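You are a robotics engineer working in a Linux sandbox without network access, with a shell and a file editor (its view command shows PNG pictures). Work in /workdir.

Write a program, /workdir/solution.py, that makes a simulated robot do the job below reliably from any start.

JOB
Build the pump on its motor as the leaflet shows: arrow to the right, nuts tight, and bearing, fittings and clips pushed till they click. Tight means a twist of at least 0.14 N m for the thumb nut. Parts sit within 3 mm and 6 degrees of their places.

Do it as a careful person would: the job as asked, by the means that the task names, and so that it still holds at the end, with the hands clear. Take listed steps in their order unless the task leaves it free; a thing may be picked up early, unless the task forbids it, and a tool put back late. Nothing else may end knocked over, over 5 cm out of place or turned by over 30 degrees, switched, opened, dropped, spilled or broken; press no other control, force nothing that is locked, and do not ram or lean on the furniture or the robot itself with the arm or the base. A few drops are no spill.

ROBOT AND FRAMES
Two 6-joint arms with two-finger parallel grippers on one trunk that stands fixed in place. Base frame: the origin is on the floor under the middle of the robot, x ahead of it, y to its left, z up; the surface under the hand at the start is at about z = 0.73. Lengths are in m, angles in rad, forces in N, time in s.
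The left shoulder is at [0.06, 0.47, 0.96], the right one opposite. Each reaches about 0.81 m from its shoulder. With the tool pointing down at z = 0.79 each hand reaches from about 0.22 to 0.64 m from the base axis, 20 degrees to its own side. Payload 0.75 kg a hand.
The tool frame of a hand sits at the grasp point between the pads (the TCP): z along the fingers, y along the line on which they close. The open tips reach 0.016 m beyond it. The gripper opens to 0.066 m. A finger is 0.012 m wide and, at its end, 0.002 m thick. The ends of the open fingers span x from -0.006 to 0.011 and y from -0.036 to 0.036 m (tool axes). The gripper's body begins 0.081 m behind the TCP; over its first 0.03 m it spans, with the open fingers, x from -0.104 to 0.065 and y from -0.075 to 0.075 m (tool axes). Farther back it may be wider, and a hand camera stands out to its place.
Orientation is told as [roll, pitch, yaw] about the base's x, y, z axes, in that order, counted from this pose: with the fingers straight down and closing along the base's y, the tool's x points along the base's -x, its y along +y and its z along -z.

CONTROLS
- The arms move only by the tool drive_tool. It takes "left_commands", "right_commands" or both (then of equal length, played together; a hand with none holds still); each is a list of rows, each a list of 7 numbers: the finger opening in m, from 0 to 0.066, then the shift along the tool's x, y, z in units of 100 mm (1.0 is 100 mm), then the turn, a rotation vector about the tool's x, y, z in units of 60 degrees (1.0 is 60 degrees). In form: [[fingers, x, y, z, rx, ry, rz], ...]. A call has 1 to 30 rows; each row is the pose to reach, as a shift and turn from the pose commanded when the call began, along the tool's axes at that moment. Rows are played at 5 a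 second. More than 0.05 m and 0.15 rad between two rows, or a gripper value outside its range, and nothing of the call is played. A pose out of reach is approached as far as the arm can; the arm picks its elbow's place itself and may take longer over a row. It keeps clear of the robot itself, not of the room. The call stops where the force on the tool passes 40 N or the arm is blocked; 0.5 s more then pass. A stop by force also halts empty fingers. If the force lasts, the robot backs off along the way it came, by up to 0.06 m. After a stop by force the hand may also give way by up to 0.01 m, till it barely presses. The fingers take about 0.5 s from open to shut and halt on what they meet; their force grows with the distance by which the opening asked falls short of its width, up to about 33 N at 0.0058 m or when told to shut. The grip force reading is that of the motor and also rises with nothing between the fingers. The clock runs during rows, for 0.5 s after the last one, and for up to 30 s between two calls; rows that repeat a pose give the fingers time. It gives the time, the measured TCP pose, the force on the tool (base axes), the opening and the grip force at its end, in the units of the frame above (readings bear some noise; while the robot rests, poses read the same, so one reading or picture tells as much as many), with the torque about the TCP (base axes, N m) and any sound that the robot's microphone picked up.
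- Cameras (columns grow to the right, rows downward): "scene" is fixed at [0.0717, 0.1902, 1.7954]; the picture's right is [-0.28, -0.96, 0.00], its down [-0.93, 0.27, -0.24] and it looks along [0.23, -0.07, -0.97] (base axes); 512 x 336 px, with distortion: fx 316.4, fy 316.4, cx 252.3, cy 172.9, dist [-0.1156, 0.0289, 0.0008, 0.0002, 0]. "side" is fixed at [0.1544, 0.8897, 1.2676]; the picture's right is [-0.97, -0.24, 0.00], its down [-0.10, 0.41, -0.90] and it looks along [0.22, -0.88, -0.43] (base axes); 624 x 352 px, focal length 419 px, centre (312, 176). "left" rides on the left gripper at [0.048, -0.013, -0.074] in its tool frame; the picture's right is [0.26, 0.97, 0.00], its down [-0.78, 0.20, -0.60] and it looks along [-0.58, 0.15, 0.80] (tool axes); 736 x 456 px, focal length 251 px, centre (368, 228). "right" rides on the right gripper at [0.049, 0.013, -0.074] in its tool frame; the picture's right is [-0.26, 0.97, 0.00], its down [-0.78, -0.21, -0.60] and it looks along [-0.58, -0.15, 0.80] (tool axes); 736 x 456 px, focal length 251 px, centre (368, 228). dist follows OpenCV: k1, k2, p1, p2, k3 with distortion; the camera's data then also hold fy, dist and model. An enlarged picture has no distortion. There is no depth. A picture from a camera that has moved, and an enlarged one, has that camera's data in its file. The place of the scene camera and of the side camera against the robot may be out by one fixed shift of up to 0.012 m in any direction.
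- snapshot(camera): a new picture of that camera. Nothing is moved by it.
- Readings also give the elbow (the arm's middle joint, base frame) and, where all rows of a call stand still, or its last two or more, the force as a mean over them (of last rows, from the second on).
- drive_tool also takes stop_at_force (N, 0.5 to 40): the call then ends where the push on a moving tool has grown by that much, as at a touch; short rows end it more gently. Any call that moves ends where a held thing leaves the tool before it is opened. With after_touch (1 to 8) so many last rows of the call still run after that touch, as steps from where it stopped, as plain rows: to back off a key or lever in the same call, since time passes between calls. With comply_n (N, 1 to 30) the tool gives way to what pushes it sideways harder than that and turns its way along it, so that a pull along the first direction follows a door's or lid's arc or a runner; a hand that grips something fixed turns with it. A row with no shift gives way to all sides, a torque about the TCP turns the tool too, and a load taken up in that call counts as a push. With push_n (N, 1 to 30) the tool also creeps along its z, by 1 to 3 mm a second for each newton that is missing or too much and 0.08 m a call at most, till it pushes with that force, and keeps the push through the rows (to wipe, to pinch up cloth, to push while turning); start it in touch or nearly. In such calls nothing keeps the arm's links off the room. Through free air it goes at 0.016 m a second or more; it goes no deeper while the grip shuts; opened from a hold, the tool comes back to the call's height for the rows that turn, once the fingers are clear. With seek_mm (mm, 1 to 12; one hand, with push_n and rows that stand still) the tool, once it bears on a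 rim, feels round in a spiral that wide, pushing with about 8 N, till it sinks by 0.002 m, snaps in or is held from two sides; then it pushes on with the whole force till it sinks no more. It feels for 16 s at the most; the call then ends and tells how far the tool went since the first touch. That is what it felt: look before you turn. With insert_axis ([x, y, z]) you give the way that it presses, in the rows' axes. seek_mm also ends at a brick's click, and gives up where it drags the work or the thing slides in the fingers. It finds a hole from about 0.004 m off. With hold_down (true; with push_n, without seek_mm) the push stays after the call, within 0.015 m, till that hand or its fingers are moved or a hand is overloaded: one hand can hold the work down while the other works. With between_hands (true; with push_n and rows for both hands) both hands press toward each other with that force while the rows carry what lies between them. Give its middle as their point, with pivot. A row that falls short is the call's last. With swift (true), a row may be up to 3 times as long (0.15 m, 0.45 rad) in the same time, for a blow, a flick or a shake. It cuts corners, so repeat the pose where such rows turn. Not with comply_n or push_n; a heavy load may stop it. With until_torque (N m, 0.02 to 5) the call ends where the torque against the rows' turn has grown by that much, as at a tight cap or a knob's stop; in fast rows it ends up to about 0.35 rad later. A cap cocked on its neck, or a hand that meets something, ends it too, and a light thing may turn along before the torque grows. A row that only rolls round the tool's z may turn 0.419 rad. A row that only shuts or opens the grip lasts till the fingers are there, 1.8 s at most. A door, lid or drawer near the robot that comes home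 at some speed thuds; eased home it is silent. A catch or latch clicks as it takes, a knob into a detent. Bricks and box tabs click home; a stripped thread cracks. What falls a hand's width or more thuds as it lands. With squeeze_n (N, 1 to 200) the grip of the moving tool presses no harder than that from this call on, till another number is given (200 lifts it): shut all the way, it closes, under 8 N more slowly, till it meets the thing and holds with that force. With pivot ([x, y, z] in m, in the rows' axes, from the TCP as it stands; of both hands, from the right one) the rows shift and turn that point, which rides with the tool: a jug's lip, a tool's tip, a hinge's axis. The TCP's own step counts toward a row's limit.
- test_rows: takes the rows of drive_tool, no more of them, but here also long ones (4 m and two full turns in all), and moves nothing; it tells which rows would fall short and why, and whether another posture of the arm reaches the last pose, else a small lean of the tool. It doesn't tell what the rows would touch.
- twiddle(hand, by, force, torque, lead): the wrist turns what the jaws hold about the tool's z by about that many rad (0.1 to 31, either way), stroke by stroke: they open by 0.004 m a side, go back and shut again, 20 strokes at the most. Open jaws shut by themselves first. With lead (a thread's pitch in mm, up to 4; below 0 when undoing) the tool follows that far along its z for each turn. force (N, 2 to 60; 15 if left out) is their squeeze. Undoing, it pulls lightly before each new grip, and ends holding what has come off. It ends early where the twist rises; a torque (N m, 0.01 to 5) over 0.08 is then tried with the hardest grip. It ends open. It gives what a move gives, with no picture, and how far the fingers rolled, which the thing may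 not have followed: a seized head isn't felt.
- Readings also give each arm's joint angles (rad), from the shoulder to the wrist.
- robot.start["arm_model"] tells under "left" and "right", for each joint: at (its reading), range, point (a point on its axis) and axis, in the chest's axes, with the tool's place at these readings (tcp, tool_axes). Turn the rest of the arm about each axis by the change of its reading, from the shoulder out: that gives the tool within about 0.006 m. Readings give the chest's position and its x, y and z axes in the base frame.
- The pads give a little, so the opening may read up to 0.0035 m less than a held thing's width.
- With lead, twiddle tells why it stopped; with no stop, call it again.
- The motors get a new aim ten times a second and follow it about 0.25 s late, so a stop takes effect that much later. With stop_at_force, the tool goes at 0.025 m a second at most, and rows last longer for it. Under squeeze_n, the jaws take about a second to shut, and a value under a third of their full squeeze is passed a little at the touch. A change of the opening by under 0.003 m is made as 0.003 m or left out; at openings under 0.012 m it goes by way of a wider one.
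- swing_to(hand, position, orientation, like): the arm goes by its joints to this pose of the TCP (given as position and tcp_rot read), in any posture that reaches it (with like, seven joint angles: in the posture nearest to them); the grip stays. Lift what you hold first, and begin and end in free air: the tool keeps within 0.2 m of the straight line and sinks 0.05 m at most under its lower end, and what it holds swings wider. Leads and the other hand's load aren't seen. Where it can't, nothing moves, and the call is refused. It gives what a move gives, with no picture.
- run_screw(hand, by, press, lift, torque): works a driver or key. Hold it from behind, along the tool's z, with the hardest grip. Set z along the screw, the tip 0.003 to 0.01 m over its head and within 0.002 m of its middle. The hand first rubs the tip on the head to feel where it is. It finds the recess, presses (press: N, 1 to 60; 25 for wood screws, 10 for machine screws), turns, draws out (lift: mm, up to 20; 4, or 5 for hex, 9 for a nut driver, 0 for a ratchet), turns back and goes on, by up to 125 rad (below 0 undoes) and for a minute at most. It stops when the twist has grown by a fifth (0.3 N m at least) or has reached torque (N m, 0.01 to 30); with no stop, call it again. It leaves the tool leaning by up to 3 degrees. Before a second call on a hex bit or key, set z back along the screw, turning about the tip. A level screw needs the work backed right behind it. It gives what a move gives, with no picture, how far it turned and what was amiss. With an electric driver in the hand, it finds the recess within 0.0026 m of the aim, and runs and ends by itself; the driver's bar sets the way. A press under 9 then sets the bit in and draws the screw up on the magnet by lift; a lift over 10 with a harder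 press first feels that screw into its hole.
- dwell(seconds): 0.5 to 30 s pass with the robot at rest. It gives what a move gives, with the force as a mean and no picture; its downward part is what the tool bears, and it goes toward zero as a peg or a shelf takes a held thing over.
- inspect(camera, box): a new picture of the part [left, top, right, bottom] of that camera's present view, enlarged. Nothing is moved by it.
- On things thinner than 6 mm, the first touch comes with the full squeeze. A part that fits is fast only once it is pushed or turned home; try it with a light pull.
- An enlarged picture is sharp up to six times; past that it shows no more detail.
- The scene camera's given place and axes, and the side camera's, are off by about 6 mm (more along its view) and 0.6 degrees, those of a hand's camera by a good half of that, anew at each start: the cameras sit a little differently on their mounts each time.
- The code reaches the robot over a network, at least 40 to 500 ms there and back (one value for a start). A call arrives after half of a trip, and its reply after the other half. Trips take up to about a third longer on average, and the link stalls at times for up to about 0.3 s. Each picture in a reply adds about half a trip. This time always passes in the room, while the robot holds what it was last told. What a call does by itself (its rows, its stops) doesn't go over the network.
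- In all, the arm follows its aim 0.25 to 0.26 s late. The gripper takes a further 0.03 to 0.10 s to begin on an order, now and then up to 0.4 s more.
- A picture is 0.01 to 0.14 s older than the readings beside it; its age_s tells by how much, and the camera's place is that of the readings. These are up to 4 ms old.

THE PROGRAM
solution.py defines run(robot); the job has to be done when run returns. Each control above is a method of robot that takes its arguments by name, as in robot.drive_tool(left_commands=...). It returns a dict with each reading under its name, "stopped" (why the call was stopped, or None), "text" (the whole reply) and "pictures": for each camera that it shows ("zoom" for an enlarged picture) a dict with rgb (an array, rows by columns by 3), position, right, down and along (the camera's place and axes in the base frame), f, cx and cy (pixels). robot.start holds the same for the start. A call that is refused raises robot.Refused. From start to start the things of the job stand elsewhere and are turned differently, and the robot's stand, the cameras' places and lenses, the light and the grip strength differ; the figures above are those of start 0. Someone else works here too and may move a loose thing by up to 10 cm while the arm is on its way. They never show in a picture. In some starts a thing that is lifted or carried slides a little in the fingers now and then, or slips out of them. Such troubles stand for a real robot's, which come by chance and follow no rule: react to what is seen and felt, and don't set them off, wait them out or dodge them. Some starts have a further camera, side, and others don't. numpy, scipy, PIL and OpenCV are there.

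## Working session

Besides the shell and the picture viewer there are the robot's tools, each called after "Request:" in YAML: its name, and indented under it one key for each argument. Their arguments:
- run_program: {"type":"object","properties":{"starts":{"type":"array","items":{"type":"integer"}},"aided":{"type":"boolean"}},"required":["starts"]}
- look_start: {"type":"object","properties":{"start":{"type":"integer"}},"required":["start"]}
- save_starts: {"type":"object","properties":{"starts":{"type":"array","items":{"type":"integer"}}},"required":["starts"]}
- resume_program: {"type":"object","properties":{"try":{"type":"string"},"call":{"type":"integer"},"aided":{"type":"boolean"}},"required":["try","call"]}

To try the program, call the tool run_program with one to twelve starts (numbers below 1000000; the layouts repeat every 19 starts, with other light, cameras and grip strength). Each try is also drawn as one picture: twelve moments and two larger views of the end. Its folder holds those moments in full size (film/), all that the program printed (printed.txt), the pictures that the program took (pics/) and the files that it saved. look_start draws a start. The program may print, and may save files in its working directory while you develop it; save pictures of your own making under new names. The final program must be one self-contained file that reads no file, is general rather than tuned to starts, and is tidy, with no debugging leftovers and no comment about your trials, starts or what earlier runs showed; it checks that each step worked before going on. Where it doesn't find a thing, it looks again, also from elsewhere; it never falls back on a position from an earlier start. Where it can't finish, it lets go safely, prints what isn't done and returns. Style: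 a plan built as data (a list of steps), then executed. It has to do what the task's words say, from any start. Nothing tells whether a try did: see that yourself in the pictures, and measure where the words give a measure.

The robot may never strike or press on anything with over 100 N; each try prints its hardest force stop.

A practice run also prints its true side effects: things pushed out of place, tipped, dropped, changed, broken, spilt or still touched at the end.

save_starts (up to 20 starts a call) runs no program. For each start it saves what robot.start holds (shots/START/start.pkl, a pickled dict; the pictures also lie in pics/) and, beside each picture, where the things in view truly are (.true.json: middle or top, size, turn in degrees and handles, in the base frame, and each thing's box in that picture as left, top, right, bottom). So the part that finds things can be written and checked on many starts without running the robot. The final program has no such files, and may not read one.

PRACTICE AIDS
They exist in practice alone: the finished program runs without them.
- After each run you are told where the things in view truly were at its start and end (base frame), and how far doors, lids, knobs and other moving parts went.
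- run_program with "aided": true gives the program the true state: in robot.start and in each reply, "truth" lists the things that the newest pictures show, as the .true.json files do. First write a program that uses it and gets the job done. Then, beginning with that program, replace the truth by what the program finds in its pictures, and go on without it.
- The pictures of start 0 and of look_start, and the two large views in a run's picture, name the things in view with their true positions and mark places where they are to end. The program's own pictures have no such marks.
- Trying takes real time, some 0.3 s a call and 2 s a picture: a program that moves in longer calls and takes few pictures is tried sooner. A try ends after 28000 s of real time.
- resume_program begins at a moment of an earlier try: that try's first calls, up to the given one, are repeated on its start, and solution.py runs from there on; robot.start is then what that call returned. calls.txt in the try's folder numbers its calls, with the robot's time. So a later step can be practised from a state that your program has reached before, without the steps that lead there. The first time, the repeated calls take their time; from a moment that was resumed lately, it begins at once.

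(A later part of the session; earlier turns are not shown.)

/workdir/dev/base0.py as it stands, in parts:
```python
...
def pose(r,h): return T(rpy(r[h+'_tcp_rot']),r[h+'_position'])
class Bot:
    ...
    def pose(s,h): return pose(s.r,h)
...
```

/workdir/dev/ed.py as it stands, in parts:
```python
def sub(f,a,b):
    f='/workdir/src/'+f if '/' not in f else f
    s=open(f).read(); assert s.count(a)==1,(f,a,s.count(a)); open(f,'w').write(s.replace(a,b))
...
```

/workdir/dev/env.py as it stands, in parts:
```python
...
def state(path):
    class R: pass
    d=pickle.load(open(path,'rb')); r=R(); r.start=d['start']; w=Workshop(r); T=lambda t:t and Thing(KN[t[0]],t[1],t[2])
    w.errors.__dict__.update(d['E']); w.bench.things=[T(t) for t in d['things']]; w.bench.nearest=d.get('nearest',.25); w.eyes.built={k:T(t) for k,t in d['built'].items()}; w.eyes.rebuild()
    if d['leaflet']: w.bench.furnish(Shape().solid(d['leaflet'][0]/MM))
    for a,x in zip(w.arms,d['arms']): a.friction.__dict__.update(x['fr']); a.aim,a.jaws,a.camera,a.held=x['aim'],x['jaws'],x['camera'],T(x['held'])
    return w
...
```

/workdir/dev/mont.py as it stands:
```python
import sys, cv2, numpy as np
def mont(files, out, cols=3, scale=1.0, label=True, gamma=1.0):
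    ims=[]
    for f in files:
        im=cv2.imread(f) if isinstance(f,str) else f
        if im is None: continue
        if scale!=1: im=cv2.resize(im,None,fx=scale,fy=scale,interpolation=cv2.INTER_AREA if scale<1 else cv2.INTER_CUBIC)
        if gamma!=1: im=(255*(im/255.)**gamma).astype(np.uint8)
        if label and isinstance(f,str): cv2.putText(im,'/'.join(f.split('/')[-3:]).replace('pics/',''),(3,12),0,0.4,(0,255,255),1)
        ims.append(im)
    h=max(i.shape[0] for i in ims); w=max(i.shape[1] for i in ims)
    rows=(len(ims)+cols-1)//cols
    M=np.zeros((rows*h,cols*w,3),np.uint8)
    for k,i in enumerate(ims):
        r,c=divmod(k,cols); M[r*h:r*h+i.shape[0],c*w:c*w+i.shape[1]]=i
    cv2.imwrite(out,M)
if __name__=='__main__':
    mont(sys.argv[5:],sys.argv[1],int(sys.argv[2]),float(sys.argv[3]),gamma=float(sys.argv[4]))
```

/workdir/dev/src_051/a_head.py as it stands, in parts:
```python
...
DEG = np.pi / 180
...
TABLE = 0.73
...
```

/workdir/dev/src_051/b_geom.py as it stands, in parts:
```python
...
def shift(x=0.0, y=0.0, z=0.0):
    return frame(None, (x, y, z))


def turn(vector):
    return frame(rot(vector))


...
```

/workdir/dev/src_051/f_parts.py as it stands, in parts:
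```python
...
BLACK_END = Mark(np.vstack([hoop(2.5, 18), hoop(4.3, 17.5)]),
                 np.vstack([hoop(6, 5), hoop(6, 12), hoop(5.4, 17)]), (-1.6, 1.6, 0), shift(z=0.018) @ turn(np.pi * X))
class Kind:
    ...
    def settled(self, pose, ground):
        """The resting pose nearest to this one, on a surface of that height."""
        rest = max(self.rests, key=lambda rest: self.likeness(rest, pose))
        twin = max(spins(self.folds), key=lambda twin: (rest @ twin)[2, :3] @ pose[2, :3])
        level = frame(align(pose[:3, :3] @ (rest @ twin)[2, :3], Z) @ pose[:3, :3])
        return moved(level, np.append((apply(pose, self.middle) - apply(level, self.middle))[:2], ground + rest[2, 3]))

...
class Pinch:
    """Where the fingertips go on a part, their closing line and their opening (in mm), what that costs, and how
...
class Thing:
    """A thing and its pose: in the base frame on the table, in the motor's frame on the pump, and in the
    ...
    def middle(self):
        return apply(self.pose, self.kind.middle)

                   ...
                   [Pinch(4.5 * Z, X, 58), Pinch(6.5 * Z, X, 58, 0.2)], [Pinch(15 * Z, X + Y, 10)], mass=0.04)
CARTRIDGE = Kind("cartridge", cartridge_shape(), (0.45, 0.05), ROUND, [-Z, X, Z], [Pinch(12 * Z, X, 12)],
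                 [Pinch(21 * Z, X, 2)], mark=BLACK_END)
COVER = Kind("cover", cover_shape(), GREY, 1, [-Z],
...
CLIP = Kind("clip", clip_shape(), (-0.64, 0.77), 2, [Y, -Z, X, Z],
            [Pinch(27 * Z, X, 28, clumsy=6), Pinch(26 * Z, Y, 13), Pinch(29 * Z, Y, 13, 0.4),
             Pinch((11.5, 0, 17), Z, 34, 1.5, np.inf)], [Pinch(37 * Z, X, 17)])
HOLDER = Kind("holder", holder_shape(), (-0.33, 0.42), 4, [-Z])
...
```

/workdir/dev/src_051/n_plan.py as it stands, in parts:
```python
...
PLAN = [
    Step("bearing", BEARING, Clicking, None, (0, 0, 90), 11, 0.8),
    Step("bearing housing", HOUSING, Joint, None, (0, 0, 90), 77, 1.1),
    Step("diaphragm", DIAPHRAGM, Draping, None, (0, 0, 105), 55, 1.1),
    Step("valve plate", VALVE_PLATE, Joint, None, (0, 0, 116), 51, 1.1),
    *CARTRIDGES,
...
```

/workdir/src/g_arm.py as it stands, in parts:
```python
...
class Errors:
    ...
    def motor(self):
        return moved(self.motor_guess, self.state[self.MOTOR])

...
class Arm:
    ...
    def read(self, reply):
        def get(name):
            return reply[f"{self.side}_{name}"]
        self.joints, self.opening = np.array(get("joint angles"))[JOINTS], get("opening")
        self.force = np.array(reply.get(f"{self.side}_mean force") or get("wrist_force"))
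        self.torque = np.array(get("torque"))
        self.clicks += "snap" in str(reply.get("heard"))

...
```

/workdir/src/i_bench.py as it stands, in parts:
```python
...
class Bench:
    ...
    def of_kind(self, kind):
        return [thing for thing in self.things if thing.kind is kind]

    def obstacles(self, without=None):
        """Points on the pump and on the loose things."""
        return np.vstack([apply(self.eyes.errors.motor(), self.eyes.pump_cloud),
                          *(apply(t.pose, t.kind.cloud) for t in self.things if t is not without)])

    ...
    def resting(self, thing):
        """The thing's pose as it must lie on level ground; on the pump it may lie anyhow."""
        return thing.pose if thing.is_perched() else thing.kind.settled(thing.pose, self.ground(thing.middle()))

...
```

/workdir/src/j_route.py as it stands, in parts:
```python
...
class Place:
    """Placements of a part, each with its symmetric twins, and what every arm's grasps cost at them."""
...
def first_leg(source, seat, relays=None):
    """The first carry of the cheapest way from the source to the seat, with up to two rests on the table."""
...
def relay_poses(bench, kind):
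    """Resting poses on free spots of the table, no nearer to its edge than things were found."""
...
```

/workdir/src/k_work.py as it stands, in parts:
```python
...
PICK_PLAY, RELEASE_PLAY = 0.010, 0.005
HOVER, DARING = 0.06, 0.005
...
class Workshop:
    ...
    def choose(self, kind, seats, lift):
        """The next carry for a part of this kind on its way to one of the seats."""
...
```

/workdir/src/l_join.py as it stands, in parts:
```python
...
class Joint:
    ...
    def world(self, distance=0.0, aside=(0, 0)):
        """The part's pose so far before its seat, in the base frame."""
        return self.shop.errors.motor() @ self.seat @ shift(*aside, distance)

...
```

```bash
cd /workdir && cat > dev/t90.py <<'EOF'
exec(open('/workdir/dev/env.py').read())
w=state('/workdir/runs/055_start38/state_setback8.pkl')
for t in w.bench.things: print(t.kind.name,t.middle()*1000,t.pose[:3,2])
kind=CLIP; things=w.bench.of_kind(kind); j=PLAN[23].joint(w,PLAN[23])
seats=w.errors.motor()@j.places; lift=j.world()[:3,2]*j.lead
poses=[w.bench.resting(t) for t in things]
source=Place(w.bench,w.arms,kind,poses,HOVER*Z,PICK_PLAY,things)
seat=Place(w.bench,w.arms,kind,seats,lift,RELEASE_PLAY,final=True)
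rp=relay_poses(w.bench,kind); relays=Place(w.bench,w.arms,kind,rp,HOVER*Z,PICK_PLAY)
for g,gr in enumerate(kind.grasps):
    if np.isfinite(source.best[:,g]).any():
        ups={tuple(np.round(rp[m][2,:3])) for a in (0,1) for m in np.where(np.isfinite(relays.best[a,g]))[0]}
        print(g,round(gr.lean/DEG),gr.width,source.best[:,g].ravel(),ups)
print(first_leg(source,seat,relays))
for g,gr in enumerate(kind.grasps):
    if np.isfinite(source.best[:,g]).any(): print(g,round(gr.lean/DEG),gr.width,source.best[:,g].ravel())
EOF
python3 dev/t90.py
```

```text
holder [391.706 274.656 732.537] [-0.007 -0.003  1.   ]
clip [294.061  -0.049 747.019] [-0.002  0.005 -1.   ]
0 -180 0.028 [0.142 0.123] {(np.float64(-0.0), np.float64(0.0), np.float64(-1.0))}
1 -172 0.028 [0.077 0.048] {(np.float64(-0.0), np.float64(0.0), np.float64(-1.0))}
2 -165 0.028 [0.06  0.008] {(np.float64(-0.0), np.float64(0.0), np.float64(-1.0))}
3 -158 0.028 [0.098 0.403] {(np.float64(-0.0), np.float64(0.0), np.float64(-1.0))}
4 -150 0.028 [0.194   inf] {(np.float64(-0.0), np.float64(0.0), np.float64(-1.0))}
5 -142 0.028 [0.344   inf] {(np.float64(-0.0), np.float64(0.0), np.float64(-1.0))}
6 -135 0.028 [0.759   inf] {(np.float64(-0.0), np.float64(0.0), np.float64(-1.0))}
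43 142 0.028 [1.225   inf] {(np.float64(-0.0), np.float64(0.0), np.float64(-1.0))}
44 150 0.028 [0.916   inf] {(np.float64(-0.0), np.float64(0.0), np.float64(-1.0))}
45 158 0.028 [0.661   inf] {(np.float64(-0.0), np.float64(0.0), np.float64(-1.0))}
46 165 0.028 [0.397 0.935] {(np.float64(-0.0), np.float64(0.0), np.float64(-1.0))}
47 172 0.028 [0.25  0.231] {(np.float64(-0.0), np.float64(0.0), np.float64(-1.0))}
48 -180 0.013000000000000001 [0.129 0.167] {(np.float64(-0.0), np.float64(0.0), np.float64(-1.0))}
49 -172 0.013000000000000001 [0.058 0.106] {(np.float64(-0.0), np.float64(0.0), np.float64(-1.0))}
50 -165 0.013000000000000001 [0.032 0.088] {(np.float64(-0.0), np.float64(0.0), np.float64(-1.0))}
51 -158 0.013000000000000001 [0.09  0.112] {(np.float64(-0.0), np.float64(0.0), np.float64(-1.0))}
52 -150 0.013000000000000001 [0.381 0.172] {(np.float64(-0.0), np.float64(0.0), np.float64(-1.0))}
53 -142 0.013000000000000001 [0.687 0.265] {(np.float64(-0.0), np.float64(0.0), np.float64(-1.0))}
54 -135 0.013000000000000001 [1.064 0.567] {(np.float64(-0.0), np.float64(0.0), np.float64(-1.0)), (np.float64(-1.0), np.float64(0.0), np.float64(0.0))}
90 135 0.013000000000000001 [2.815 2.36 ] {(np.float64(-0.0), np.float64(0.0), np.float64(-1.0)), (np.float64(-1.0), np.float64(0.0), np.float64(0.0))}
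91 142 0.013000000000000001 [1.558 1.111] {(np.float64(-0.0), np.float64(0.0), np.float64(-1.0)), (np.float64(-1.0), np.float64(0.0), np.float64(0.0))}
92 150 0.013000000000000001 [1.147 0.843] {(np.float64(-0.0), np.float64(0.0), np.float64(-1.0))}
93 158 0.013000000000000001 [0.719 0.613] {(np.float64(-0.0), np.float64(0.0), np.float64(-1.0))}
94 165 0.013000000000000001 [0.495 0.423] {(np.float64(-0.0), np.float64(0.0), np.float64(-1.0))}
95 172 0.013000000000000001 [0.238 0.273] {(np.float64(-0.0), np.float64(0.0), np.float64(-1.0))}
96 -180 0.013000000000000001 [0.129 0.167] {(np.float64(-0.0), np.float64(0.0), np.float64(-1.0))}
97 -172 0.013000000000000001 [0.058 0.106] {(np.float64(-0.0), np.float64(0.0), np.float64(-1.0))}
98 -165 0.013000000000000001 [0.032 0.088] {(np.float64(-0.0), np.float64(0.0), np.float64(-1.0))}
99 -158 0.013000000000000001 [0.096 0.112] {(np.float64(-0.0), np.float64(0.0), np.float64(-1.0))}
100 -150 0.013000000000000001 [0.457 0.235] {(np.float64(-0.0), np.float64(0.0), np.float64(-1.0))}
101 -142 0.013000000000000001 [0.972 0.537] {(np.float64(-0.0), np.float64(0.0), np.float64(-1.0))}
102 -135 0.013000000000000001 [1.828 1.327] {(np.float64(-0.0), np.float64(0.0), np.float64(-1.0)), (np.float64(-1.0), np.float64(0.0), np.float64(0.0))}
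139 142 0.013000000000000001 [1.873 1.416] {(np.float64(-0.0), np.float64(0.0), np.float64(-1.0)), (np.float64(-1.0), np.float64(0.0), np.float64(0.0))}
140 150 0.013000000000000001 [1.235 0.919] {(np.float64(-0.0), np.float64(0.0), np.float64(-1.0))}
141 158 0.013000000000000001 [0.726 0.613] {(np.float64(-0.0), np.float64(0.0), np.float64(-1.0))}
142 165 0.013000000000000001 [0.495 0.423] {(np.float64(-0.0), np.float64(0.0), np.float64(-1.0))}
143 172 0.013000000000000001 [0.238 0.273] {(np.float64(-0.0), np.float64(0.0), np.float64(-1.0))}
None
0 -180 0.028 [0.142 0.123]
1 -172 0.028 [0.077 0.048]
2 -165 0.028 [0.06  0.008]
3 -158 0.028 [0.098 0.403]
4 -150 0.028 [0.194   inf]
5 -142 0.028 [0.344   inf]
6 -135 0.028 [0.759   inf]
43 142 0.028 [1.225   inf]
44 150 0.028 [0.916   inf]
45 158 0.028 [0.661   inf]
46 165 0.028 [0.397 0.935]
47 172 0.028 [0.25  0.231]
48 -180 0.013000000000000001 [0.129 0.167]
49 -172 0.013000000000000001 [0.058 0.106]
50 -165 0.013000000000000001 [0.032 0.088]
51 -158 0.013000000000000001 [0.09  0.112]
52 -150 0.013000000000000001 [0.381 0.172]
53 -142 0.013000000000000001 [0.687 0.265]
92 150 0.013000000000000001 [1.147 0.843]
93 158 0.013000000000000001 [0.719 0.613]
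94 165 0.013000000000000001 [0.495 0.423]
95 172 0.013000000000000001 [0.238 0.273]
96 -180 0.013000000000000001 [0.129 0.167]
97 -172 0.013000000000000001 [0.058 0.106]
98 -165 0.013000000000000001 [0.032 0.088]
99 -158 0.013000000000000001 [0.096 0.112]
100 -150 0.013000000000000001 [0.457 0.235]
101 -142 0.013000000000000001 [0.972 0.537]
140 150 0.013000000000000001 [1.235 0.919]
141 158 0.013000000000000001 [0.726 0.613]
142 165 0.013000000000000001 [0.495 0.423]
143 172 0.013000000000000001 [0.238 0.273]
```

```bash
cd /workdir && cat > dev/t91.py <<'EOF'
exec(open('/workdir/dev/env.py').read())
log=lambda *a:None
import sys
rng=np.random.default_rng(int(sys.argv[1]))
for st,k in (('cartridge_2',6),('thumb_nut_2',14),('fitting_1',21),('clip_1',23)):
  for run in ('055_start38','055_start20'):
    w=state(f'/workdir/runs/{run}/state_{st}.pkl'); j=PLAN[k].joint(w,PLAN[k]); kind=j.kind
    others=[t for t in w.bench.things if t.kind is not kind]
    for rest in kind.rests:
        out=[]
        for trial in range(2):
            while True:
                p=np.array([rng.uniform(.27,.55),rng.uniform(-.35,.35),TABLE]); w.bench.things=list(others)
                if cKDTree(w.bench.obstacles()[:,:2]).query(p[:2])[0]>.03: break
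            pose=shift(*p)@turn(rng.uniform(-3,3)*Z)@rest; seq=[]
            for n in range(5):
                w.bench.things=others+[Thing(kind,pose)]
                t0=time.time()
                try: leg=w.choose(kind,w.errors.motor()@j.places@shift(z=j.short),j.world()[:3,2]*j.lead)
                except Setback as e: seq.append('IMP'); break
                if leg.daring: seq.append('MAKESHIFT'); break
                seq.append(f'{leg.cost:.0f}')
                if leg.rest is None: seq.append('ok'); break
                pose=kind.settled(leg.rest,TABLE)
            out.append(' '.join(seq))
        print(kind.name,rest[2,:3].round(),out,flush=True)
EOF
time python3 dev/t91.py 0
```

```text
cartridge [0. 0. 1.] ['MAKESHIFT', 'MAKESHIFT']
cartridge [-1.  0.  0.] ['MAKESHIFT', 'MAKESHIFT']
cartridge [-0.  0. -1.] ['MAKESHIFT', 'MAKESHIFT']
cartridge [0. 0. 1.] ['MAKESHIFT', 'MAKESHIFT']
cartridge [-1.  0.  0.] ['MAKESHIFT', 'MAKESHIFT']
cartridge [-0.  0. -1.] ['MAKESHIFT', 'MAKESHIFT']
thumb nut [0. 0. 1.] ['MAKESHIFT', 'MAKESHIFT']
thumb nut [-1.  0.  0.] ['MAKESHIFT', 'MAKESHIFT']
thumb nut [-0.  0. -1.] ['MAKESHIFT', 'MAKESHIFT']
thumb nut [0. 0. 1.] ['MAKESHIFT', 'MAKESHIFT']
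thumb nut [-1.  0.  0.] ['MAKESHIFT', 'MAKESHIFT']
thumb nut [-0.  0. -1.] ['MAKESHIFT', 'MAKESHIFT']
fitting [-1.  0.  0.] ['2 ok', '2 ok']
fitting [-1.  0.  0.] ['1 ok', '1 ok']
clip [ 0. -1.  0.] ['MAKESHIFT', '7 5 2 ok']
clip [0. 0. 1.] ['2 ok', '4 2 ok']
clip [-1.  0.  0.] ['5 2 ok', '7 5 2 ok']
clip [-0.  0. -1.] ['10 5 2 ok', '12 6 2 ok']
clip [ 0. -1.  0.] ['4 1 ok', '7 4 1 ok']
clip [0. 0. 1.] ['3 1 ok', '3 1 ok']
clip [-1.  0.  0.] ['4 1 ok', '8 4 1 ok']
clip [-0.  0. -1.] ['MAKESHIFT', '9 5 1 ok']
real	1m50.630s
user	1m58.020s
sys	0m1.224s
```

```bash
cd /workdir && sed -i "s/(('cartridge_2',6),('thumb_nut_2',14),('fitting_1',21),('clip_1',23))/(('valve_plate',4),('cover',12),('clip_1',23))/; s/out.append(' '.join(seq))/out.append(f'{p[:2].round(2)} '+' '.join(seq))/; s/range(2):/range(3):/" dev/t91.py && (python3 dev/t91.py 0 > dev/o1.txt & python3 dev/t91.py 1 > dev/o2.txt; wait; cat dev/o1.txt dev/o2.txt)
```

```text
cartridge [0. 0. 1.] ['[ 0.28 -0.34] 1 ok', '[0.27 0.25] 1 ok', '[ 0.35 -0.05] 1 ok']
cartridge [-1.  0.  0.] ['[0.3  0.12] 3 ok', '[0.55 0.34] 3 ok', '[0.45 0.13] 5 3 ok']
cartridge [-0.  0. -1.] ['[0.31 0.16] MAKESHIFT', '[ 0.36 -0.01] MAKESHIFT', '[ 0.53 -0.1 ] MAKESHIFT']
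cartridge [0. 0. 1.] ['[0.5 0.2] 2 0 ok', '[ 0.52 -0.31] 0 ok', '[ 0.49 -0.19] 0 ok']
cartridge [-1.  0.  0.] ['[0.33 0.31] 3 ok', '[ 0.53 -0.04] 6 3 ok', '[0.44 0.35] 6 3 ok']
cartridge [-0.  0. -1.] ['[0.41 0.02] MAKESHIFT', '[0.53 0.33] MAKESHIFT', '[0.51 0.34] MAKESHIFT']
thumb nut [0. 0. 1.] ['[ 0.4  -0.19] 0 ok', '[ 0.53 -0.16] 0 ok', '[0.28 0.16] 0 ok']
thumb nut [-1.  0.  0.] ['[0.28 0.15] 4 2 ok', '[ 0.53 -0.3 ] 3 ok', '[ 0.29 -0.11] 2 ok']
thumb nut [-0.  0. -1.] ['[ 0.34 -0.18] 7 2 ok', '[0.35 0.06] 7 2 ok', '[ 0.35 -0.06] 7 2 ok']
thumb nut [0. 0. 1.] ['[0.45 0.32] 1 ok', '[0.42 0.07] 0 ok', '[ 0.31 -0.07] 0 ok']
thumb nut [-1.  0.  0.] ['[0.39 0.23] 3 ok', '[ 0.37 -0.29] 3 ok', '[ 0.53 -0.26] 4 ok']
thumb nut [-0.  0. -1.] ['[ 0.29 -0.08] 7 3 ok', '[0.41 0.33] 7 3 ok', '[ 0.55 -0.13] 7 2 ok']
clip [ 0. -1.  0.] ['[0.52 0.22] 7 5 2 ok', '[0.54 0.3 ] 7 5 2 ok', '[ 0.51 -0.18] 7 5 2 ok']
clip [0. 0. 1.] ['[0.46 0.15] 3 ok', '[0.32 0.02] 2 ok', '[0.29 0.34] 2 ok']
clip [-1.  0.  0.] ['[0.27 0.19] 7 5 2 ok', '[ 0.44 -0.13] 6 2 ok', '[ 0.46 -0.21] 7 5 2 ok']
clip [-0.  0. -1.] ['[ 0.29 -0.  ] 10 6 2 ok', '[ 0.32 -0.08] MAKESHIFT', '[ 0.47 -0.29] 10 5 2 ok']
clip [ 0. -1.  0.] ['[ 0.51 -0.02] MAKESHIFT', '[0.48 0.29] 6 1 ok', '[ 0.29 -0.3 ] 7 4 1 ok']
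clip [0. 0. 1.] ['[ 0.45 -0.  ] 3 1 ok', '[0.3  0.06] 1 ok', '[ 0.5  -0.01] 4 1 ok']
clip [-1.  0.  0.] ['[0.32 0.32] 5 1 ok', '[0.4  0.22] 4 1 ok', '[0.45 0.29] 5 1 ok']
clip [-0.  0. -1.] ['[ 0.5  -0.08] 10 4 1 ok', '[0.55 0.2 ] 10 5 1 ok', '[0.39 0.26] 9 4 1 ok']
cartridge [0. 0. 1.] ['[ 0.36 -0.05] 1 ok', '[0.28 0.18] 1 ok', '[ 0.35 -0.03] 1 ok']
cartridge [-1.  0.  0.] ['[ 0.38 -0.21] 3 ok', '[0.54 0.16] 5 3 ok', '[0.3  0.09] 4 ok']
cartridge [-0.  0. -1.] ['[0.28 0.02] MAKESHIFT', '[0.29 0.1 ] MAKESHIFT', '[0.41 0.18] MAKESHIFT']
cartridge [0. 0. 1.] ['[0.5  0.13] 2 0 ok', '[ 0.52 -0.02] 0 ok', '[ 0.35 -0.2 ] 0 ok']
cartridge [-1.  0.  0.] ['[0.5  0.32] 4 ok', '[0.41 0.28] 3 ok', '[ 0.44 -0.33] 3 ok']
cartridge [-0.  0. -1.] ['[0.53 0.23] MAKESHIFT', '[ 0.49 -0.2 ] MAKESHIFT', '[ 0.32 -0.09] MAKESHIFT']
thumb nut [0. 0. 1.] ['[ 0.38 -0.35] 0 ok', '[ 0.39 -0.28] 0 ok', '[0.38 0.16] 0 ok']
thumb nut [-1.  0.  0.] ['[0.37 0.03] 4 2 ok', '[ 0.34 -0.3 ] 3 ok', '[0.48 0.14] 4 2 ok']
thumb nut [-0.  0. -1.] ['[ 0.47 -0.09] 7 2 ok', '[ 0.37 -0.27] 7 3 ok', '[ 0.35 -0.13] 7 2 ok']
thumb nut [0. 0. 1.] ['[0.43 0.33] 1 ok', '[0.49 0.18] 1 ok', '[0.53 0.13] 1 ok']
thumb nut [-1.  0.  0.] ['[ 0.29 -0.01] 3 ok', '[0.31 0.  ] 3 ok', '[ 0.42 -0.25] 3 ok']
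thumb nut [-0.  0. -1.] ['[ 0.51 -0.26] 7 2 ok', '[ 0.32 -0.08] 7 2 ok', '[ 0.51 -0.08] 8 3 ok']
clip [ 0. -1.  0.] ['[0.45 0.14] 6 2 ok', '[ 0.36 -0.07] 8 5 2 ok', '[ 0.27 -0.  ] 7 5 2 ok']
clip [0. 0. 1.] ['[0.35 0.17] 2 ok', '[ 0.27 -0.14] 4 2 ok', '[ 0.48 -0.33] 4 2 ok']
clip [-1.  0.  0.] ['[ 0.31 -0.19] 5 2 ok', '[ 0.34 -0.3 ] 6 2 ok', '[0.42 0.19] 5 2 ok']
clip [-0.  0. -1.] ['[ 0.44 -0.33] 10 5 2 ok', '[0.31 0.01] 10 6 2 ok', '[ 0.47 -0.16] 11 5 2 ok']
clip [ 0. -1.  0.] ['[ 0.28 -0.23] 5 1 ok', '[0.54 0.32] 5 1 ok', '[0.46 0.24] 4 1 ok']
clip [0. 0. 1.] ['[ 0.28 -0.27] 1 ok', '[ 0.35 -0.28] 1 ok', '[0.45 0.07] 3 1 ok']
clip [-1.  0.  0.] ['[ 0.31 -0.08] 7 5 1 ok', '[ 0.29 -0.2 ] 7 5 1 ok', '[0.4  0.27] 4 1 ok']
clip [-0.  0. -1.] ['[ 0.29 -0.28] 9 5 1 ok', '[ 0.31 -0.08] 9 4 1 ok', '[ 0.51 -0.06] IMP']
```

```bash
cd /workdir && python3 - <<'EOF'
from dev.ed import *
sub('src/f_parts.py','''ROUND, [-Z, X, Z], [Pinch(12 * Z, X, 12)],
                 [Pinch(21 * Z, X, 2)], mark=BLACK_END)''','''ROUND, [-Z, X, Z],
                 [Pinch(12 * Z, X, 12), Pinch(6 * Z, X, 12, 3, np.inf)], [Pinch(21 * Z, X, 2)], mark=BLACK_END)''')
sub('src/f_parts.py','''             Pinch((11.5, 0, 17), Z, 34, 1.5, np.inf)], [Pinch(37 * Z, X, 17)])''','''             Pinch((11.5, 0, 17), Z, 34, 1.5, np.inf), Pinch(22 * Z, X, 28, 2, np.inf)], [Pinch(37 * Z, X, 17)])''')
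EOF
cat dev/ed.py; sed -i "s/(('valve_plate',4),('cover',12),('clip_1',23))/(('valve_plate',4),('clip_1',23))/" dev/t91.py && (python3 dev/t91.py 0 > dev/o1.txt & python3 dev/t91.py 1 > dev/o2.txt; wait; cat dev/o1.txt dev/o2.txt)
```

```text
def sub(f,a,b):
    f='/workdir/src/'+f if '/' not in f else f
    s=open(f).read(); assert s.count(a)==1,(f,a,s.count(a)); open(f,'w').write(s.replace(a,b))
def between(f,a,b,new):
    f='/workdir/src/'+f if '/' not in f else f
    s=open(f).read(); i=s.index(a); j=s.index(b,i+1) if b else len(s); open(f,'w').write(s[:i]+new+s[j:])
cartridge [0. 0. 1.] ['[ 0.28 -0.34] 1 ok', '[0.27 0.25] 1 ok', '[ 0.35 -0.05] 1 ok']
cartridge [-1.  0.  0.] ['[0.3  0.12] 3 ok', '[0.55 0.34] 3 ok', '[0.45 0.13] 5 3 ok']
cartridge [-0.  0. -1.] ['[0.31 0.16] 11 3 ok', '[ 0.36 -0.01] 11 3 ok', '[ 0.53 -0.1 ] 11 3 ok']
cartridge [0. 0. 1.] ['[0.5 0.2] 2 0 ok', '[ 0.52 -0.31] 0 ok', '[ 0.49 -0.19] 0 ok']
cartridge [-1.  0.  0.] ['[0.33 0.31] 3 ok', '[ 0.53 -0.04] 6 3 ok', '[0.44 0.35] 6 3 ok']
cartridge [-0.  0. -1.] ['[0.41 0.02] 11 4 ok', '[0.53 0.33] 11 4 ok', '[0.51 0.34] 11 4 ok']
clip [ 0. -1.  0.] ['[0.52 0.23] 5 2 ok', '[ 0.53 -0.16] 7 5 2 ok', '[0.28 0.16] 8 5 2 ok']
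clip [0. 0. 1.] ['[0.28 0.15] 2 ok', '[ 0.53 -0.3 ] 4 2 ok', '[ 0.29 -0.11] 2 ok']
clip [-1.  0.  0.] ['[ 0.34 -0.18] 5 2 ok', '[ 0.33 -0.26] 5 2 ok', '[ 0.35 -0.06] 6 2 ok']
clip [-0.  0. -1.] ['[ 0.31 -0.07] 10 5 2 ok', '[0.28 0.23] 11 6 2 ok', '[ 0.5  -0.34] 10 5 2 ok']
clip [ 0. -1.  0.] ['[ 0.53 -0.26] 6 4 1 ok', '[ 0.29 -0.08] 4 1 ok', '[0.41 0.33] 5 1 ok']
clip [0. 0. 1.] ['[0.51 0.27] 3 1 ok', '[0.37 0.35] 3 1 ok', '[0.32 0.27] 3 1 ok']
clip [-1.  0.  0.] ['[0.46 0.32] 6 1 ok', '[0.48 0.25] 4 1 ok', '[ 0.47 -0.23] 4 1 ok']
clip [-0.  0. -1.] ['[0.52 0.04] 12 4 1 ok', '[0.32 0.02] 17 9 4 1 ok', '[0.29 0.34] 9 5 1 ok']
cartridge [0. 0. 1.] ['[ 0.36 -0.05] 1 ok', '[0.28 0.18] 1 ok', '[ 0.35 -0.03] 1 ok']
cartridge [-1.  0.  0.] ['[ 0.38 -0.21] 3 ok', '[0.54 0.16] 5 3 ok', '[0.3  0.09] 4 ok']
cartridge [-0.  0. -1.] ['[0.28 0.02] 11 3 ok', '[0.29 0.1 ] 11 3 ok', '[0.41 0.18] 11 3 ok']
cartridge [0. 0. 1.] ['[0.5  0.13] 2 0 ok', '[ 0.52 -0.02] 0 ok', '[ 0.35 -0.2 ] 0 ok']
cartridge [-1.  0.  0.] ['[0.5  0.32] 4 ok', '[0.41 0.28] 3 ok', '[ 0.44 -0.33] 3 ok']
cartridge [-0.  0. -1.] ['[0.53 0.23] 11 4 ok', '[ 0.49 -0.2 ] 11 3 ok', '[ 0.32 -0.09] 12 3 ok']
clip [ 0. -1.  0.] ['[ 0.46 -0.22] 7 5 2 ok', '[ 0.27 -0.17] 5 2 ok', '[0.3  0.09] 5 2 ok']
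clip [0. 0. 1.] ['[0.37 0.03] 4 2 ok', '[ 0.55 -0.18] 4 2 ok', '[ 0.29 -0.17] 4 2 ok']
clip [-1.  0.  0.] ['[ 0.47 -0.26] 5 2 ok', '[0.39 0.12] 8 5 2 ok', '[ 0.4  -0.09] 10 5 2 ok']
clip [-0.  0. -1.] ['[ 0.33 -0.15] 10 5 2 ok', '[0.36 0.05] 10 6 2 ok', '[0.49 0.2 ] 10 6 2 ok']
clip [ 0. -1.  0.] ['[0.44 0.29] 7 4 1 ok', '[ 0.41 -0.3 ] 7 4 1 ok', '[ 0.33 -0.26] 7 4 1 ok']
clip [0. 0. 1.] ['[0.49 0.02] 5 1 ok', '[ 0.54 -0.07] 5 1 ok', '[ 0.51 -0.26] 1 ok']
clip [-1.  0.  0.] ['[ 0.32 -0.08] 8 4 1 ok', '[ 0.51 -0.08] MAKESHIFT', '[0.45 0.14] 7 4 1 ok']
clip [-0.  0. -1.] ['[ 0.53 -0.21] 11 4 1 ok', '[0.38 0.  ] 9 4 1 ok', '[0.41 0.33] 9 5 1 ok']
```

```bash
cd /workdir && head -40 runs/055_start29/out.txt | cut -c1-330 | sed 's/  */ /g'; head -20 runs/055_start29/calls.txt | cut -c1-200; python3 - <<'EOF'
import pickle,numpy as np
d=pickle.load(open('/workdir/runs/055_start29/state_survey.pkl','rb'))['start']
for k in d:
    if k.startswith(('left','right')): print(k,d[k])
print(d['arm_model']['left']['range'])
EOF
```

```text
[1 3s] ROBOT drive_tool stopped in row 23 (left hand): the arm was blocked; the commanded pose is now the measured one []
[1 3s] STOP stopped in row 23 (left hand): the arm was blocked; the commanded pose is now the measured one [0.55 0.87 0.02 0. 2.22 0.55] [ 0. -0.47 2.01 0. 1.59 0. ]
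[1 3s] SETBACK the left arm was stopped on its way
[2 5s] zoom 1 setback
[2 5s] SAVED setback1 call 2 clock None
[3 5s] ROBOT SHORT left hand out of reach, approached as far as the arm can: row 1 (row 1: joint 3, 5 at its end (1 is at the shoulder); short by 0.006 m and 0.017 rad)
[3 5s] STOP a row fell short [ 0.55 0.87 0.02 -0. 2.22 0.55] [ 0. -0.47 2.01 0. 1.59 0. ]
[3 5s] SETBACK the left arm was stopped on its way
[4 6s] zoom 2 setback
[4 6s] SAVED setback2 call 4 clock None
[5 7s] ROBOT SHORT left hand out of reach, approached as far as the arm can: row 3 (row 3: joint 3, 5 at its end (1 is at the shoulder); short by 0.036 m and 0.0 rad)
[5 7s] STOP a row fell short [ 0.55 0.86 0.06 -0. 2.19 0.55] [ 0. -0.47 2.01 0. 1.59 0. ]
[5 7s] SETBACK the left arm was stopped on its way
[6 7s] zoom 3 setback
[6 7s] SAVED setback3 call 6 clock None
[7 8s] ROBOT SHORT left hand out of reach, approached as far as the arm can: row 3 (row 3: joint 3, 5 at its end (1 is at the shoulder); short by 0.033 m and 0.0 rad)
[7 8s] STOP a row fell short [0.55 0.83 0.1 0. 2.18 0.55] [ 0. -0.47 2.01 0. 1.59 0. ]
[7 8s] SETBACK the left arm was stopped on its way
[8 9s] zoom 4 setback
[8 9s] SAVED setback4 call 8 clock None
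[9 10s] ROBOT SHORT left hand out of reach, approached as far as the arm can: row 3 (row 3: joint 3, 5 at its end (1 is at the shoulder); short by 0.028 m and 0.0 rad)
[9 10s] STOP a row fell short [ 0.55 0.82 0.08 -0. 2.2 0.55] [ 0. -0.47 2.01 0. 1.59 0. ]
[9 10s] SETBACK the left arm was stopped on its way
[10 10s] zoom 5 setback
[10 10s] SAVED setback5 call 10 clock None
[11 11s] ROBOT SHORT left hand out of reach, approached as far as the arm can: row 3 (row 3: joint 5 at its end (1 is at the shoulder); short by 0.029 m and 0.0 rad)
[11 11s] STOP a row fell short [0.54 0.8 0.09 0. 2.19 0.54] [ 0. -0.47 2.01 0. 1.59 0. ]
[11 11s] SETBACK the left arm was stopped on its way
[12 12s] zoom 6 setback
[12 12s] SAVED setback6 call 12 clock None
[13 13s] ROBOT SHORT left hand out of reach, approached as far as the arm can: row 3 (row 3: joint 5 at its end (1 is at the shoulder); short by 0.031 m and 0.0 rad)
[13 13s] STOP a row fell short [0.54 0.8 0.09 0. 2.2 0.53] [ 0. -0.47 2.01 0. 1.59 0. ]
[13 13s] SETBACK the left arm was stopped on its way
[14 13s] zoom 7 setback
[14 13s] SAVED setback7 call 14 clock None
[15 14s] ROBOT SHORT left hand out of reach, approached as far as the arm can: row 3 (row 3: joint 5 at its end (1 is at the shoulder); short by 0.028 m and 0.0 rad)
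[15 14s] STOP a row fell short [0.53 0.77 0.07 0. 2.2 0.53] [ 0. -0.47 2.01 0. 1.59 0. ]
[15 14s] SETBACK the left arm was stopped on its way
[16 14s] zoom 8 setback
[16 14s] SAVED setback8 call 16 clock None
1 5.8 s drive_tool
2 5.8 s inspect
3 6.7 s drive_tool
4 6.8 s inspect
5 8.1 s drive_tool
6 8.2 s inspect
7 9.4 s drive_tool
8 9.5 s inspect
9 10.8 s drive_tool
10 10.9 s inspect
11 12.2 s drive_tool
12 12.3 s inspect
13 13.6 s drive_tool
14 13.7 s inspect
15 14.9 s drive_tool
16 15.0 s inspect
17 19.4 s drive_tool
18 20.8 s drive_tool
19 22.0 s drive_tool
20 22.1 s inspect
left_position [0.3535, 0.0072, 1.0089]
left_tcp_rot [0.017, 0.014, -0.005]
left_wrist_force [0.5, 0.5, 0.4]
left_torque [0.04, 0.01, 0.02]
left_opening 0.0659
left_finger_force 0.1
left_joint angles [1.005, 0.955, 0.0, 0.192, 0.003, 2.018, 1.0]
left_elbow [0.2099, 0.2341, 1.085]
right_position [0.3351, -0.3572, 1.0747]
right_tcp_rot [-0.005, 0.016, 0.002]
right_wrist_force [-1.0, 0.6, 0.2]
right_torque [0.01, 0.02, 0.01]
right_opening 0.0659
right_finger_force 0.1
right_joint angles [0.387, -0.192, 0.0, 1.735, 0.002, 1.618, 0.386]
right_elbow [0.0611, -0.47, 1.2658]
[[-3.05433, 3.05433], [-1.81514, 1.22173], [0.0, 0.0], [0.03491, 3.10669], [-3.05433, 3.05433], [-1.8326, 2.19911], [-3.05433, 3.05433]]
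```

```bash
cd /workdir && awk '/^\[14[5-7][0-9] /' runs/055_start23/out.txt | grep -v "sight\|load" | cut -c1-250 | sed 's/  */ /g' | head -40; echo ......; awk '/^\[1(5[0-9][0-9]|6[0-6][0-9]) /' runs/055_start23/out.txt | grep -v "sight\|load\|scan\|patch" | cut -c1-200 | sed 's/  */ /g' | head -120
```

```text
[1451 2783s] TIGHT [0.17 0.23] 6.31111111111111
[1452 2784s] CHECK thumb nut 3 [-0.36 0.36 -0.56 -0.22 0.43 0. ]
[1453 2784s] zoom 615 done
[1453 2784s] SAVED thumb_nut_3 call 1453 clock None
[1453 2784s] STEP thumb nut 4
[1453 2785s] STROKES right 42.0 16
[1461 2801s] twist 6.08 0.149 [-0.2 -0.1 0.4] [([0.488, -0.022, 0.897], -80.0, 0), ([0.532, -0.022, 0.897], 83.0, 0), ([0.488, 0.022, 0.897], 158.0, 0), ([0.532, 0.022, 0.897], -53.0, 0)]
[1462 2804s] twist 6.12 0.146 [-3.1 -2.1 2.9] [([0.488, -0.022, 0.897], -80.0, 0), ([0.532, -0.022, 0.897], 83.0, 0), ([0.488, 0.022, 0.897], 158.0, 0), ([0.532, 0.022, 0.897], -53.0, 0)]
[1463 2808s] twist 6.16 0.052 [ 0.2 0.8 -0.2] [([0.488, -0.022, 0.897], -80.0, 0), ([0.532, -0.022, 0.897], 83.0, 0), ([0.488, 0.022, 0.897], 158.0, 0), ([0.532, 0.022, 0.897], -53.0, 0)]
[1468 2819s] twist 6.23 0.366 [-12.6 -14. 7.8] [([0.488, -0.022, 0.897], -80.0, 0), ([0.532, -0.022, 0.897], 82.0, 0), ([0.488, 0.022, 0.897], 158.0, 0), ([0.532, 0.022, 0.897], -53.0, 0)]
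[1469 2822s] twist 6.27 0.047 [-21. -21.2 11.8] [([0.488, -0.022, 0.897], -80.0, 0), ([0.532, -0.022, 0.897], 82.0, 0), ([0.488, 0.022, 0.897], 158.0, 0), ([0.532, 0.022, 0.897], -53.0, 0)]
[1470 2825s] ROBOT drive_tool stopped in row 3 (right hand): the force on the tool passed its limit at 46 N (the readings are from after the stop); the commanded pose is now the measured one []
[1470 2825s] STOP stopped in row 3 (right hand): the force on the tool passed its limit at 46 N (the readings are from after the stop); the commanded pose is now the measured one [ 0.78 0.64 1.26 -0.02 0.58 0.05] [ 0.79 0.64 1.23 -0.18 0.52
[1470 2825s] twist 6.31 -0.022 [-4.1 -1.8 0.6] [([0.488, -0.022, 0.897], -80.0, 0), ([0.532, -0.022, 0.897], 78.0, 0), ([0.488, 0.022, 0.897], 158.0, 0), ([0.532, 0.022, 0.897], -53.0, 0)]
[1474 2834s] TIGHT [0.15 0.37] 6.31111111111111
[1475 2835s] CHECK thumb nut 4 [-0.81 1.31 -1.01 0.16 -0.02 0. ]
[1476 2836s] zoom 621 done
[1476 2836s] SAVED thumb_nut_4 call 1476 clock None
[1476 2836s] STEP fitting 1
[1476 2836s] LEG fitting right -82 True 1.04 [ 426.56 -181.49 744.56] 0.0
[1479 2840s] scan 622 [ 4.75 0.15 -0.25]
[1479 2840s] patch [ 514.98 -201.73 738. ] 91 [ 0.04 -0.08] ['thumb nut', 'thumb nut', 'thumb nut']
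......
[1500 2868s] J [ 0.7 1.8 14.5 0.1 -0.1 -0.1] F [-0. -0. -1.] [([0.51, -0.071, 0.873], -1.0, 89)]
[1502 2871s] J [-0.7 0.1 14.1 -0.3 0. 0.4] F [0. 1. 1.] [([0.511, -0.071, 0.875], -1.0, 90)]
[1504 2874s] J [-0.2 -0.1 8.2 0.6 -0.1 -0.2] F [-2. -1. -0.] [([0.51, -0.065, 0.875], -1.0, 89)]
[1506 2880s] J [ 0.2 0.5 4.4 0.2 0.2 -0.3] F [-1. -2. -1.] [([0.51, -0.061, 0.874], -1.0, 90)]
[1508 2886s] J [ 0.2 0.6 2.4 0.4 -0.2 -0.4] F [-0. -1. -3.] [([0.51, -0.059, 0.874], -1.0, 90)]
[1509 2892s] leant 7
[1510 2893s] J [ 0.1 1.2 0.9 -0.3 -0. 0. ] F [ 1. -2. -0.] [([0.511, -0.058, 0.874], 0.0, 90)]
[1511 2899s] leant 12
[1512 2900s] J [ 0.5 0.6 0.9 -0.1 0. -0.2] F [ 1. -4. -2.] [([0.51, -0.058, 0.874], 0.0, 90)]
[1513 2906s] leant 16
[1514 2907s] J [ 0.5 0.7 1. -0.2 0.1 -0.2] F [ 1. -5. -2.] [([0.51, -0.058, 0.874], 0.0, 90)]
[1515 2914s] leant 20
[1516 2915s] J [ 0.4 0.4 1. -0.3 0.2 -0.2] F [ 4. -3. -4.] [([0.51, -0.058, 0.874], 0.0, 90)]
[1517 2922s] leant 24
[1518 2923s] J [ 0.4 0.4 1.1 0.3 0.4 -0.4] F [ 4. -4. -10.] [([0.51, -0.058, 0.874], -1.0, 90)]
[1542 2968s] perch 671 s=0.31 z=2.4 n=192 [513.24 -54.67 883.29]
[1545 2974s] perch 673 s=0.29 z=2.1 n=55 [510.32 46.13 886.81]
[1545 2974s] SETBACK the fitting 1 isn't seen in its place
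[1546 2975s] zoom 674 setback
[1546 2975s] SAVED setback1 call 1546 clock None
[1547 2975s] LEG fitting left 98 True 1.96 [390.08 407.79 744.61] 0.0
[1553 2982s] miss [ 2.74 -15.86 20.22]
[1555 2984s] miss [-0.84 -0.21 -0.27]
[1556 2985s] grip 0.0227
[1558 2988s] held [-0.43 0.01 -0.56 -0.29 0.52 -0.23] [-1.27 -0.12 -0.81 -0.1 0.47 -0.08]
[1560 3002s] ROBOT drive_tool None [('heard', 'thud')]
[1562 3003s] J [ 1.1 1.1 24.4 1.2 0.5 0.4] F [-2. 3. -0.] [([0.511, -0.082, 0.875], 180.0, 90)]
[1564 3006s] J [-2.5 1. 16.9 -0.2 -0.7 -0. ] F [ 2. -4. -1.] [([0.509, -0.075, 0.872], 178.0, 90)]
[1566 3008s] J [ 0.1 0.7 13.6 0.3 0.4 -0.3] F [ 0. 0. -0.] [([0.512, -0.071, 0.875], 178.0, 89)]
[1568 3013s] J [ 0.8 1.6 7.9 0.2 0.2 -0.1] F [-1. -2. -1.] [([0.511, -0.066, 0.876], 177.0, 89)]
[1570 3020s] J [-0.4 2.2 6.3 -0.1 0.3 0.2] F [-1. 1. -1.] [([0.51, -0.065, 0.875], 176.0, 89)]
[1572 3027s] J [-1.6 1.8 3. -0.5 0.2 0. ] F [ 0. -1. -0.] [([0.51, -0.061, 0.874], 176.0, 89)]
[1573 3034s] leant 7
[1574 3035s] J [-1.1 1.9 1. 1.2 0.1 -0.7] F [-4. 3. -0.] [([0.51, -0.059, 0.874], 179.0, 90)]
[1575 3042s] leant 12
[1576 3044s] J [-1.3 1.4 0. 1.6 -0.4 0.6] F [-3. 3. 3.] [([0.511, -0.058, 0.873], -178.0, 91)]
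[1577 3051s] leant 16
[1578 3052s] J [-1.3 1.2 -0.2 1. -0.6 0.1] F [-2. -2. 4.] [([0.511, -0.058, 0.873], -178.0, 91)]
[1579 3058s] leant 20
[1580 3059s] J [-1.4 1.4 -0.3 0.8 -0.4 0.3] F [-1. -6. 2.] [([0.51, -0.058, 0.873], -180.0, 91)]
[1581 3065s] ROBOT drive_tool stopped in row 7 (left hand): the arm was blocked; the commanded pose is now the measured one []
[1581 3065s] STOP stopped in row 7 (left hand): the arm was blocked; the commanded pose is now the measured one [ 1.07 0.93 1.03 -1.24 0.77 0.1 ] [ 1.02 0.9 1.04 -1.24 0.77 0.1 ]
[1583 3069s] ROBOT drive_tool None [('heard', 'thud')]
[1603 3106s] perch 715 s=0.41 z=3.0 n=98 [474.9 -5.84 865.3 ]
[1606 3112s] perch 717 s=0.34 z=1.7 n=160 [507.03 43.94 885.34]
[1606 3112s] SETBACK the fitting 1 isn't seen in its place
[1607 3113s] zoom 718 setback
[1607 3113s] SAVED setback2 call 1607 clock None
[1609 3115s] gone clip [ 541.81 -192.18 736.1 ]
[1610 3117s] [('clip', 0.77), ('clip', 0.29), ('clip', 0.32), ('clip', 0.23)]
[1610 3117s] clip 720 s=0.78 z=0.9 n=286 [ 579.04 -219.83 733.81]
[1611 3119s] [('bearing housing', 0.12), ('valve plate', 0.12), ('cover', 0.15), ('fitting', 0.71)]
[1611 3119s] fitting 721 s=0.71 z=1.1 n=276 [ 473.6 -211.62 745.3 ]
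[1612 3120s] [('bearing housing', 0.11), ('valve plate', 0.12), ('cover', 0.12), ('fitting', 0.66)]
[1612 3120s] fitting 722 s=0.66 z=0.5 n=253 [490.85 -96.97 743.43]
[1613 3121s] [('bearing', 0.16), ('fitting', 0.19)]
[1613 3121s] fitting 723 s=0.30 z=1.4 n=65 [730.31 69.07 743.18]
[1614 3123s] [('bearing', 0.17), ('fitting', 0.16)]
[1614 3123s] bearing 724 s=0.23 z=1.2 n=71 [726.12 70.68 730.97]
[1615 3124s] [('bearing', 0.15), ('fitting', 0.11)]
[1615 3124s] bearing 725 s=0.26 z=1.8 n=49 [731.29 9.97 732.27]
[1615 3124s] LEG fitting right -90 True 0.96 [ 464.71 -103.69 743.25] 0.0
[1622 3133s] miss [ -1.01 -12.2 20.73]
[1624 3135s] miss [-0.84 1.05 -0.92]
[1625 3136s] grip 0.0227
[1627 3139s] held [-0.06 -0.99 0.16 -0.23 0.01 0.02] [-0.9 0.09 -0.68 -0.07 0.2 -0.07]
[1629 3144s] J [-1.2 -0.1 26.8 -0.1 0.3 0.3] F [-2. -2. -0.] [([0.511, -0.084, 0.876], -1.0, 90)]
[1631 3147s] J [ 0.6 1.9 17.6 0.4 -0. -0.4] F [-1. -1. -1.] [([0.511, -0.074, 0.873], 0.0, 89)]
[1633 3149s] J [-3. -1.1 14.4 -0.4 0.3 0.3] F [ 1. 0. -0.] [([0.512, -0.071, 0.877], -1.0, 90)]
[1635 3151s] J [-1.4 -0.7 14.6 0.3 0.3 -0. ] F [-2. -2. -0.] [([0.511, -0.071, 0.876], -1.0, 90)]
[1637 3153s] J [-1.1 0.2 12.6 -0.5 -0.3 0.5] F [ 2. 3. -1.] [([0.511, -0.069, 0.875], 0.0, 90)]
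[1639 3158s] J [ 0.9 2. 8.4 0.7 -0. -0.5] F [-0. -1. 0.] [([0.51, -0.065, 0.873], 0.0, 89)]
[1641 3163s] J [ 0.1 1.4 7.3 0.6 0.2 -0.4] F [-2. -4. -1.] [([0.511, -0.064, 0.874], -1.0, 89)]
[1643 3171s] J [ 0.4 0.9 1. 0.5 0.2 -0.2] F [ 1. -2. -1.] [([0.51, -0.058, 0.874], 0.0, 89)]
[1645 3176s] J [ 0.1 1.8 0.9 0.3 -0.1 -0.1] F [1. 0. 2.] [([0.511, -0.058, 0.874], 0.0, 89)]
[1646 3183s] leant 7
[1647 3184s] J [ 0.8 1.1 0.8 -0.3 0. 0.1] F [ 3. -1. -0.] [([0.51, -0.058, 0.874], 0.0, 90)]
[1648 3191s] leant 12
[1649 3192s] J [0.1 0.6 1.2 1.1 0.2 0. ] F [ 3. -2. -7.] [([0.51, -0.058, 0.875], -1.0, 89)]
[1650 3199s] leant 16
[1651 3200s] J [ 0.5 0.5 0.7 -0.2 -0.1 -0.1] F [ 3. -3. -1.] [([0.51, -0.058, 0.874], 0.0, 90)]
[1652 3207s] leant 20
[1653 3208s] J [ 0.3 0.8 0.6 0.4 0.1 -0.1] F [ 2. -4. -2.] [([0.51, -0.058, 0.874], 0.0, 90)]
[1654 3215s] ROBOT drive_tool None [('heard', 'snap')]
[1658 3222s] CHECK fitting 1 [ 0.76 0.14 0.04 -0.24 0.48 0.05]
[1659 3222s] zoom 759 done
[1659 3222s] SAVED fitting_1 call 1659 clock None
[1659 3222s] STEP fitting 2
[1659 3222s] LEG fitting right -82 [[-1. 0. 0. ]
[1663 3228s] [('diaphragm', 0.06)]
[1663 3228s] diaphragm 761 s=0.08 z=1.8 n=523 [ 570.03 -242.94 728.26]
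[1664 3229s] [('bearing', 0.0), ('diaphragm', 0.08)]
[1664 3229s] diaphragm 762 s=0.09 z=1.5 n=355 [ 585.45 -223.74 729.53]
[1665 3230s] [('diaphragm', 0.0)]
[1665 3230s] diaphragm 763 s=0.01 z=1.2 n=298 [ 547.88 -306.43 730.42]
[1666 3231s] [('bearing', 0.03)]
[1666 3231s] bearing 764 s=0.03 z=1.0 n=393 [ 501.92 -271.37 731.05]
[1669 3233s] miss [ 3.92 -13.1 20.33]
```

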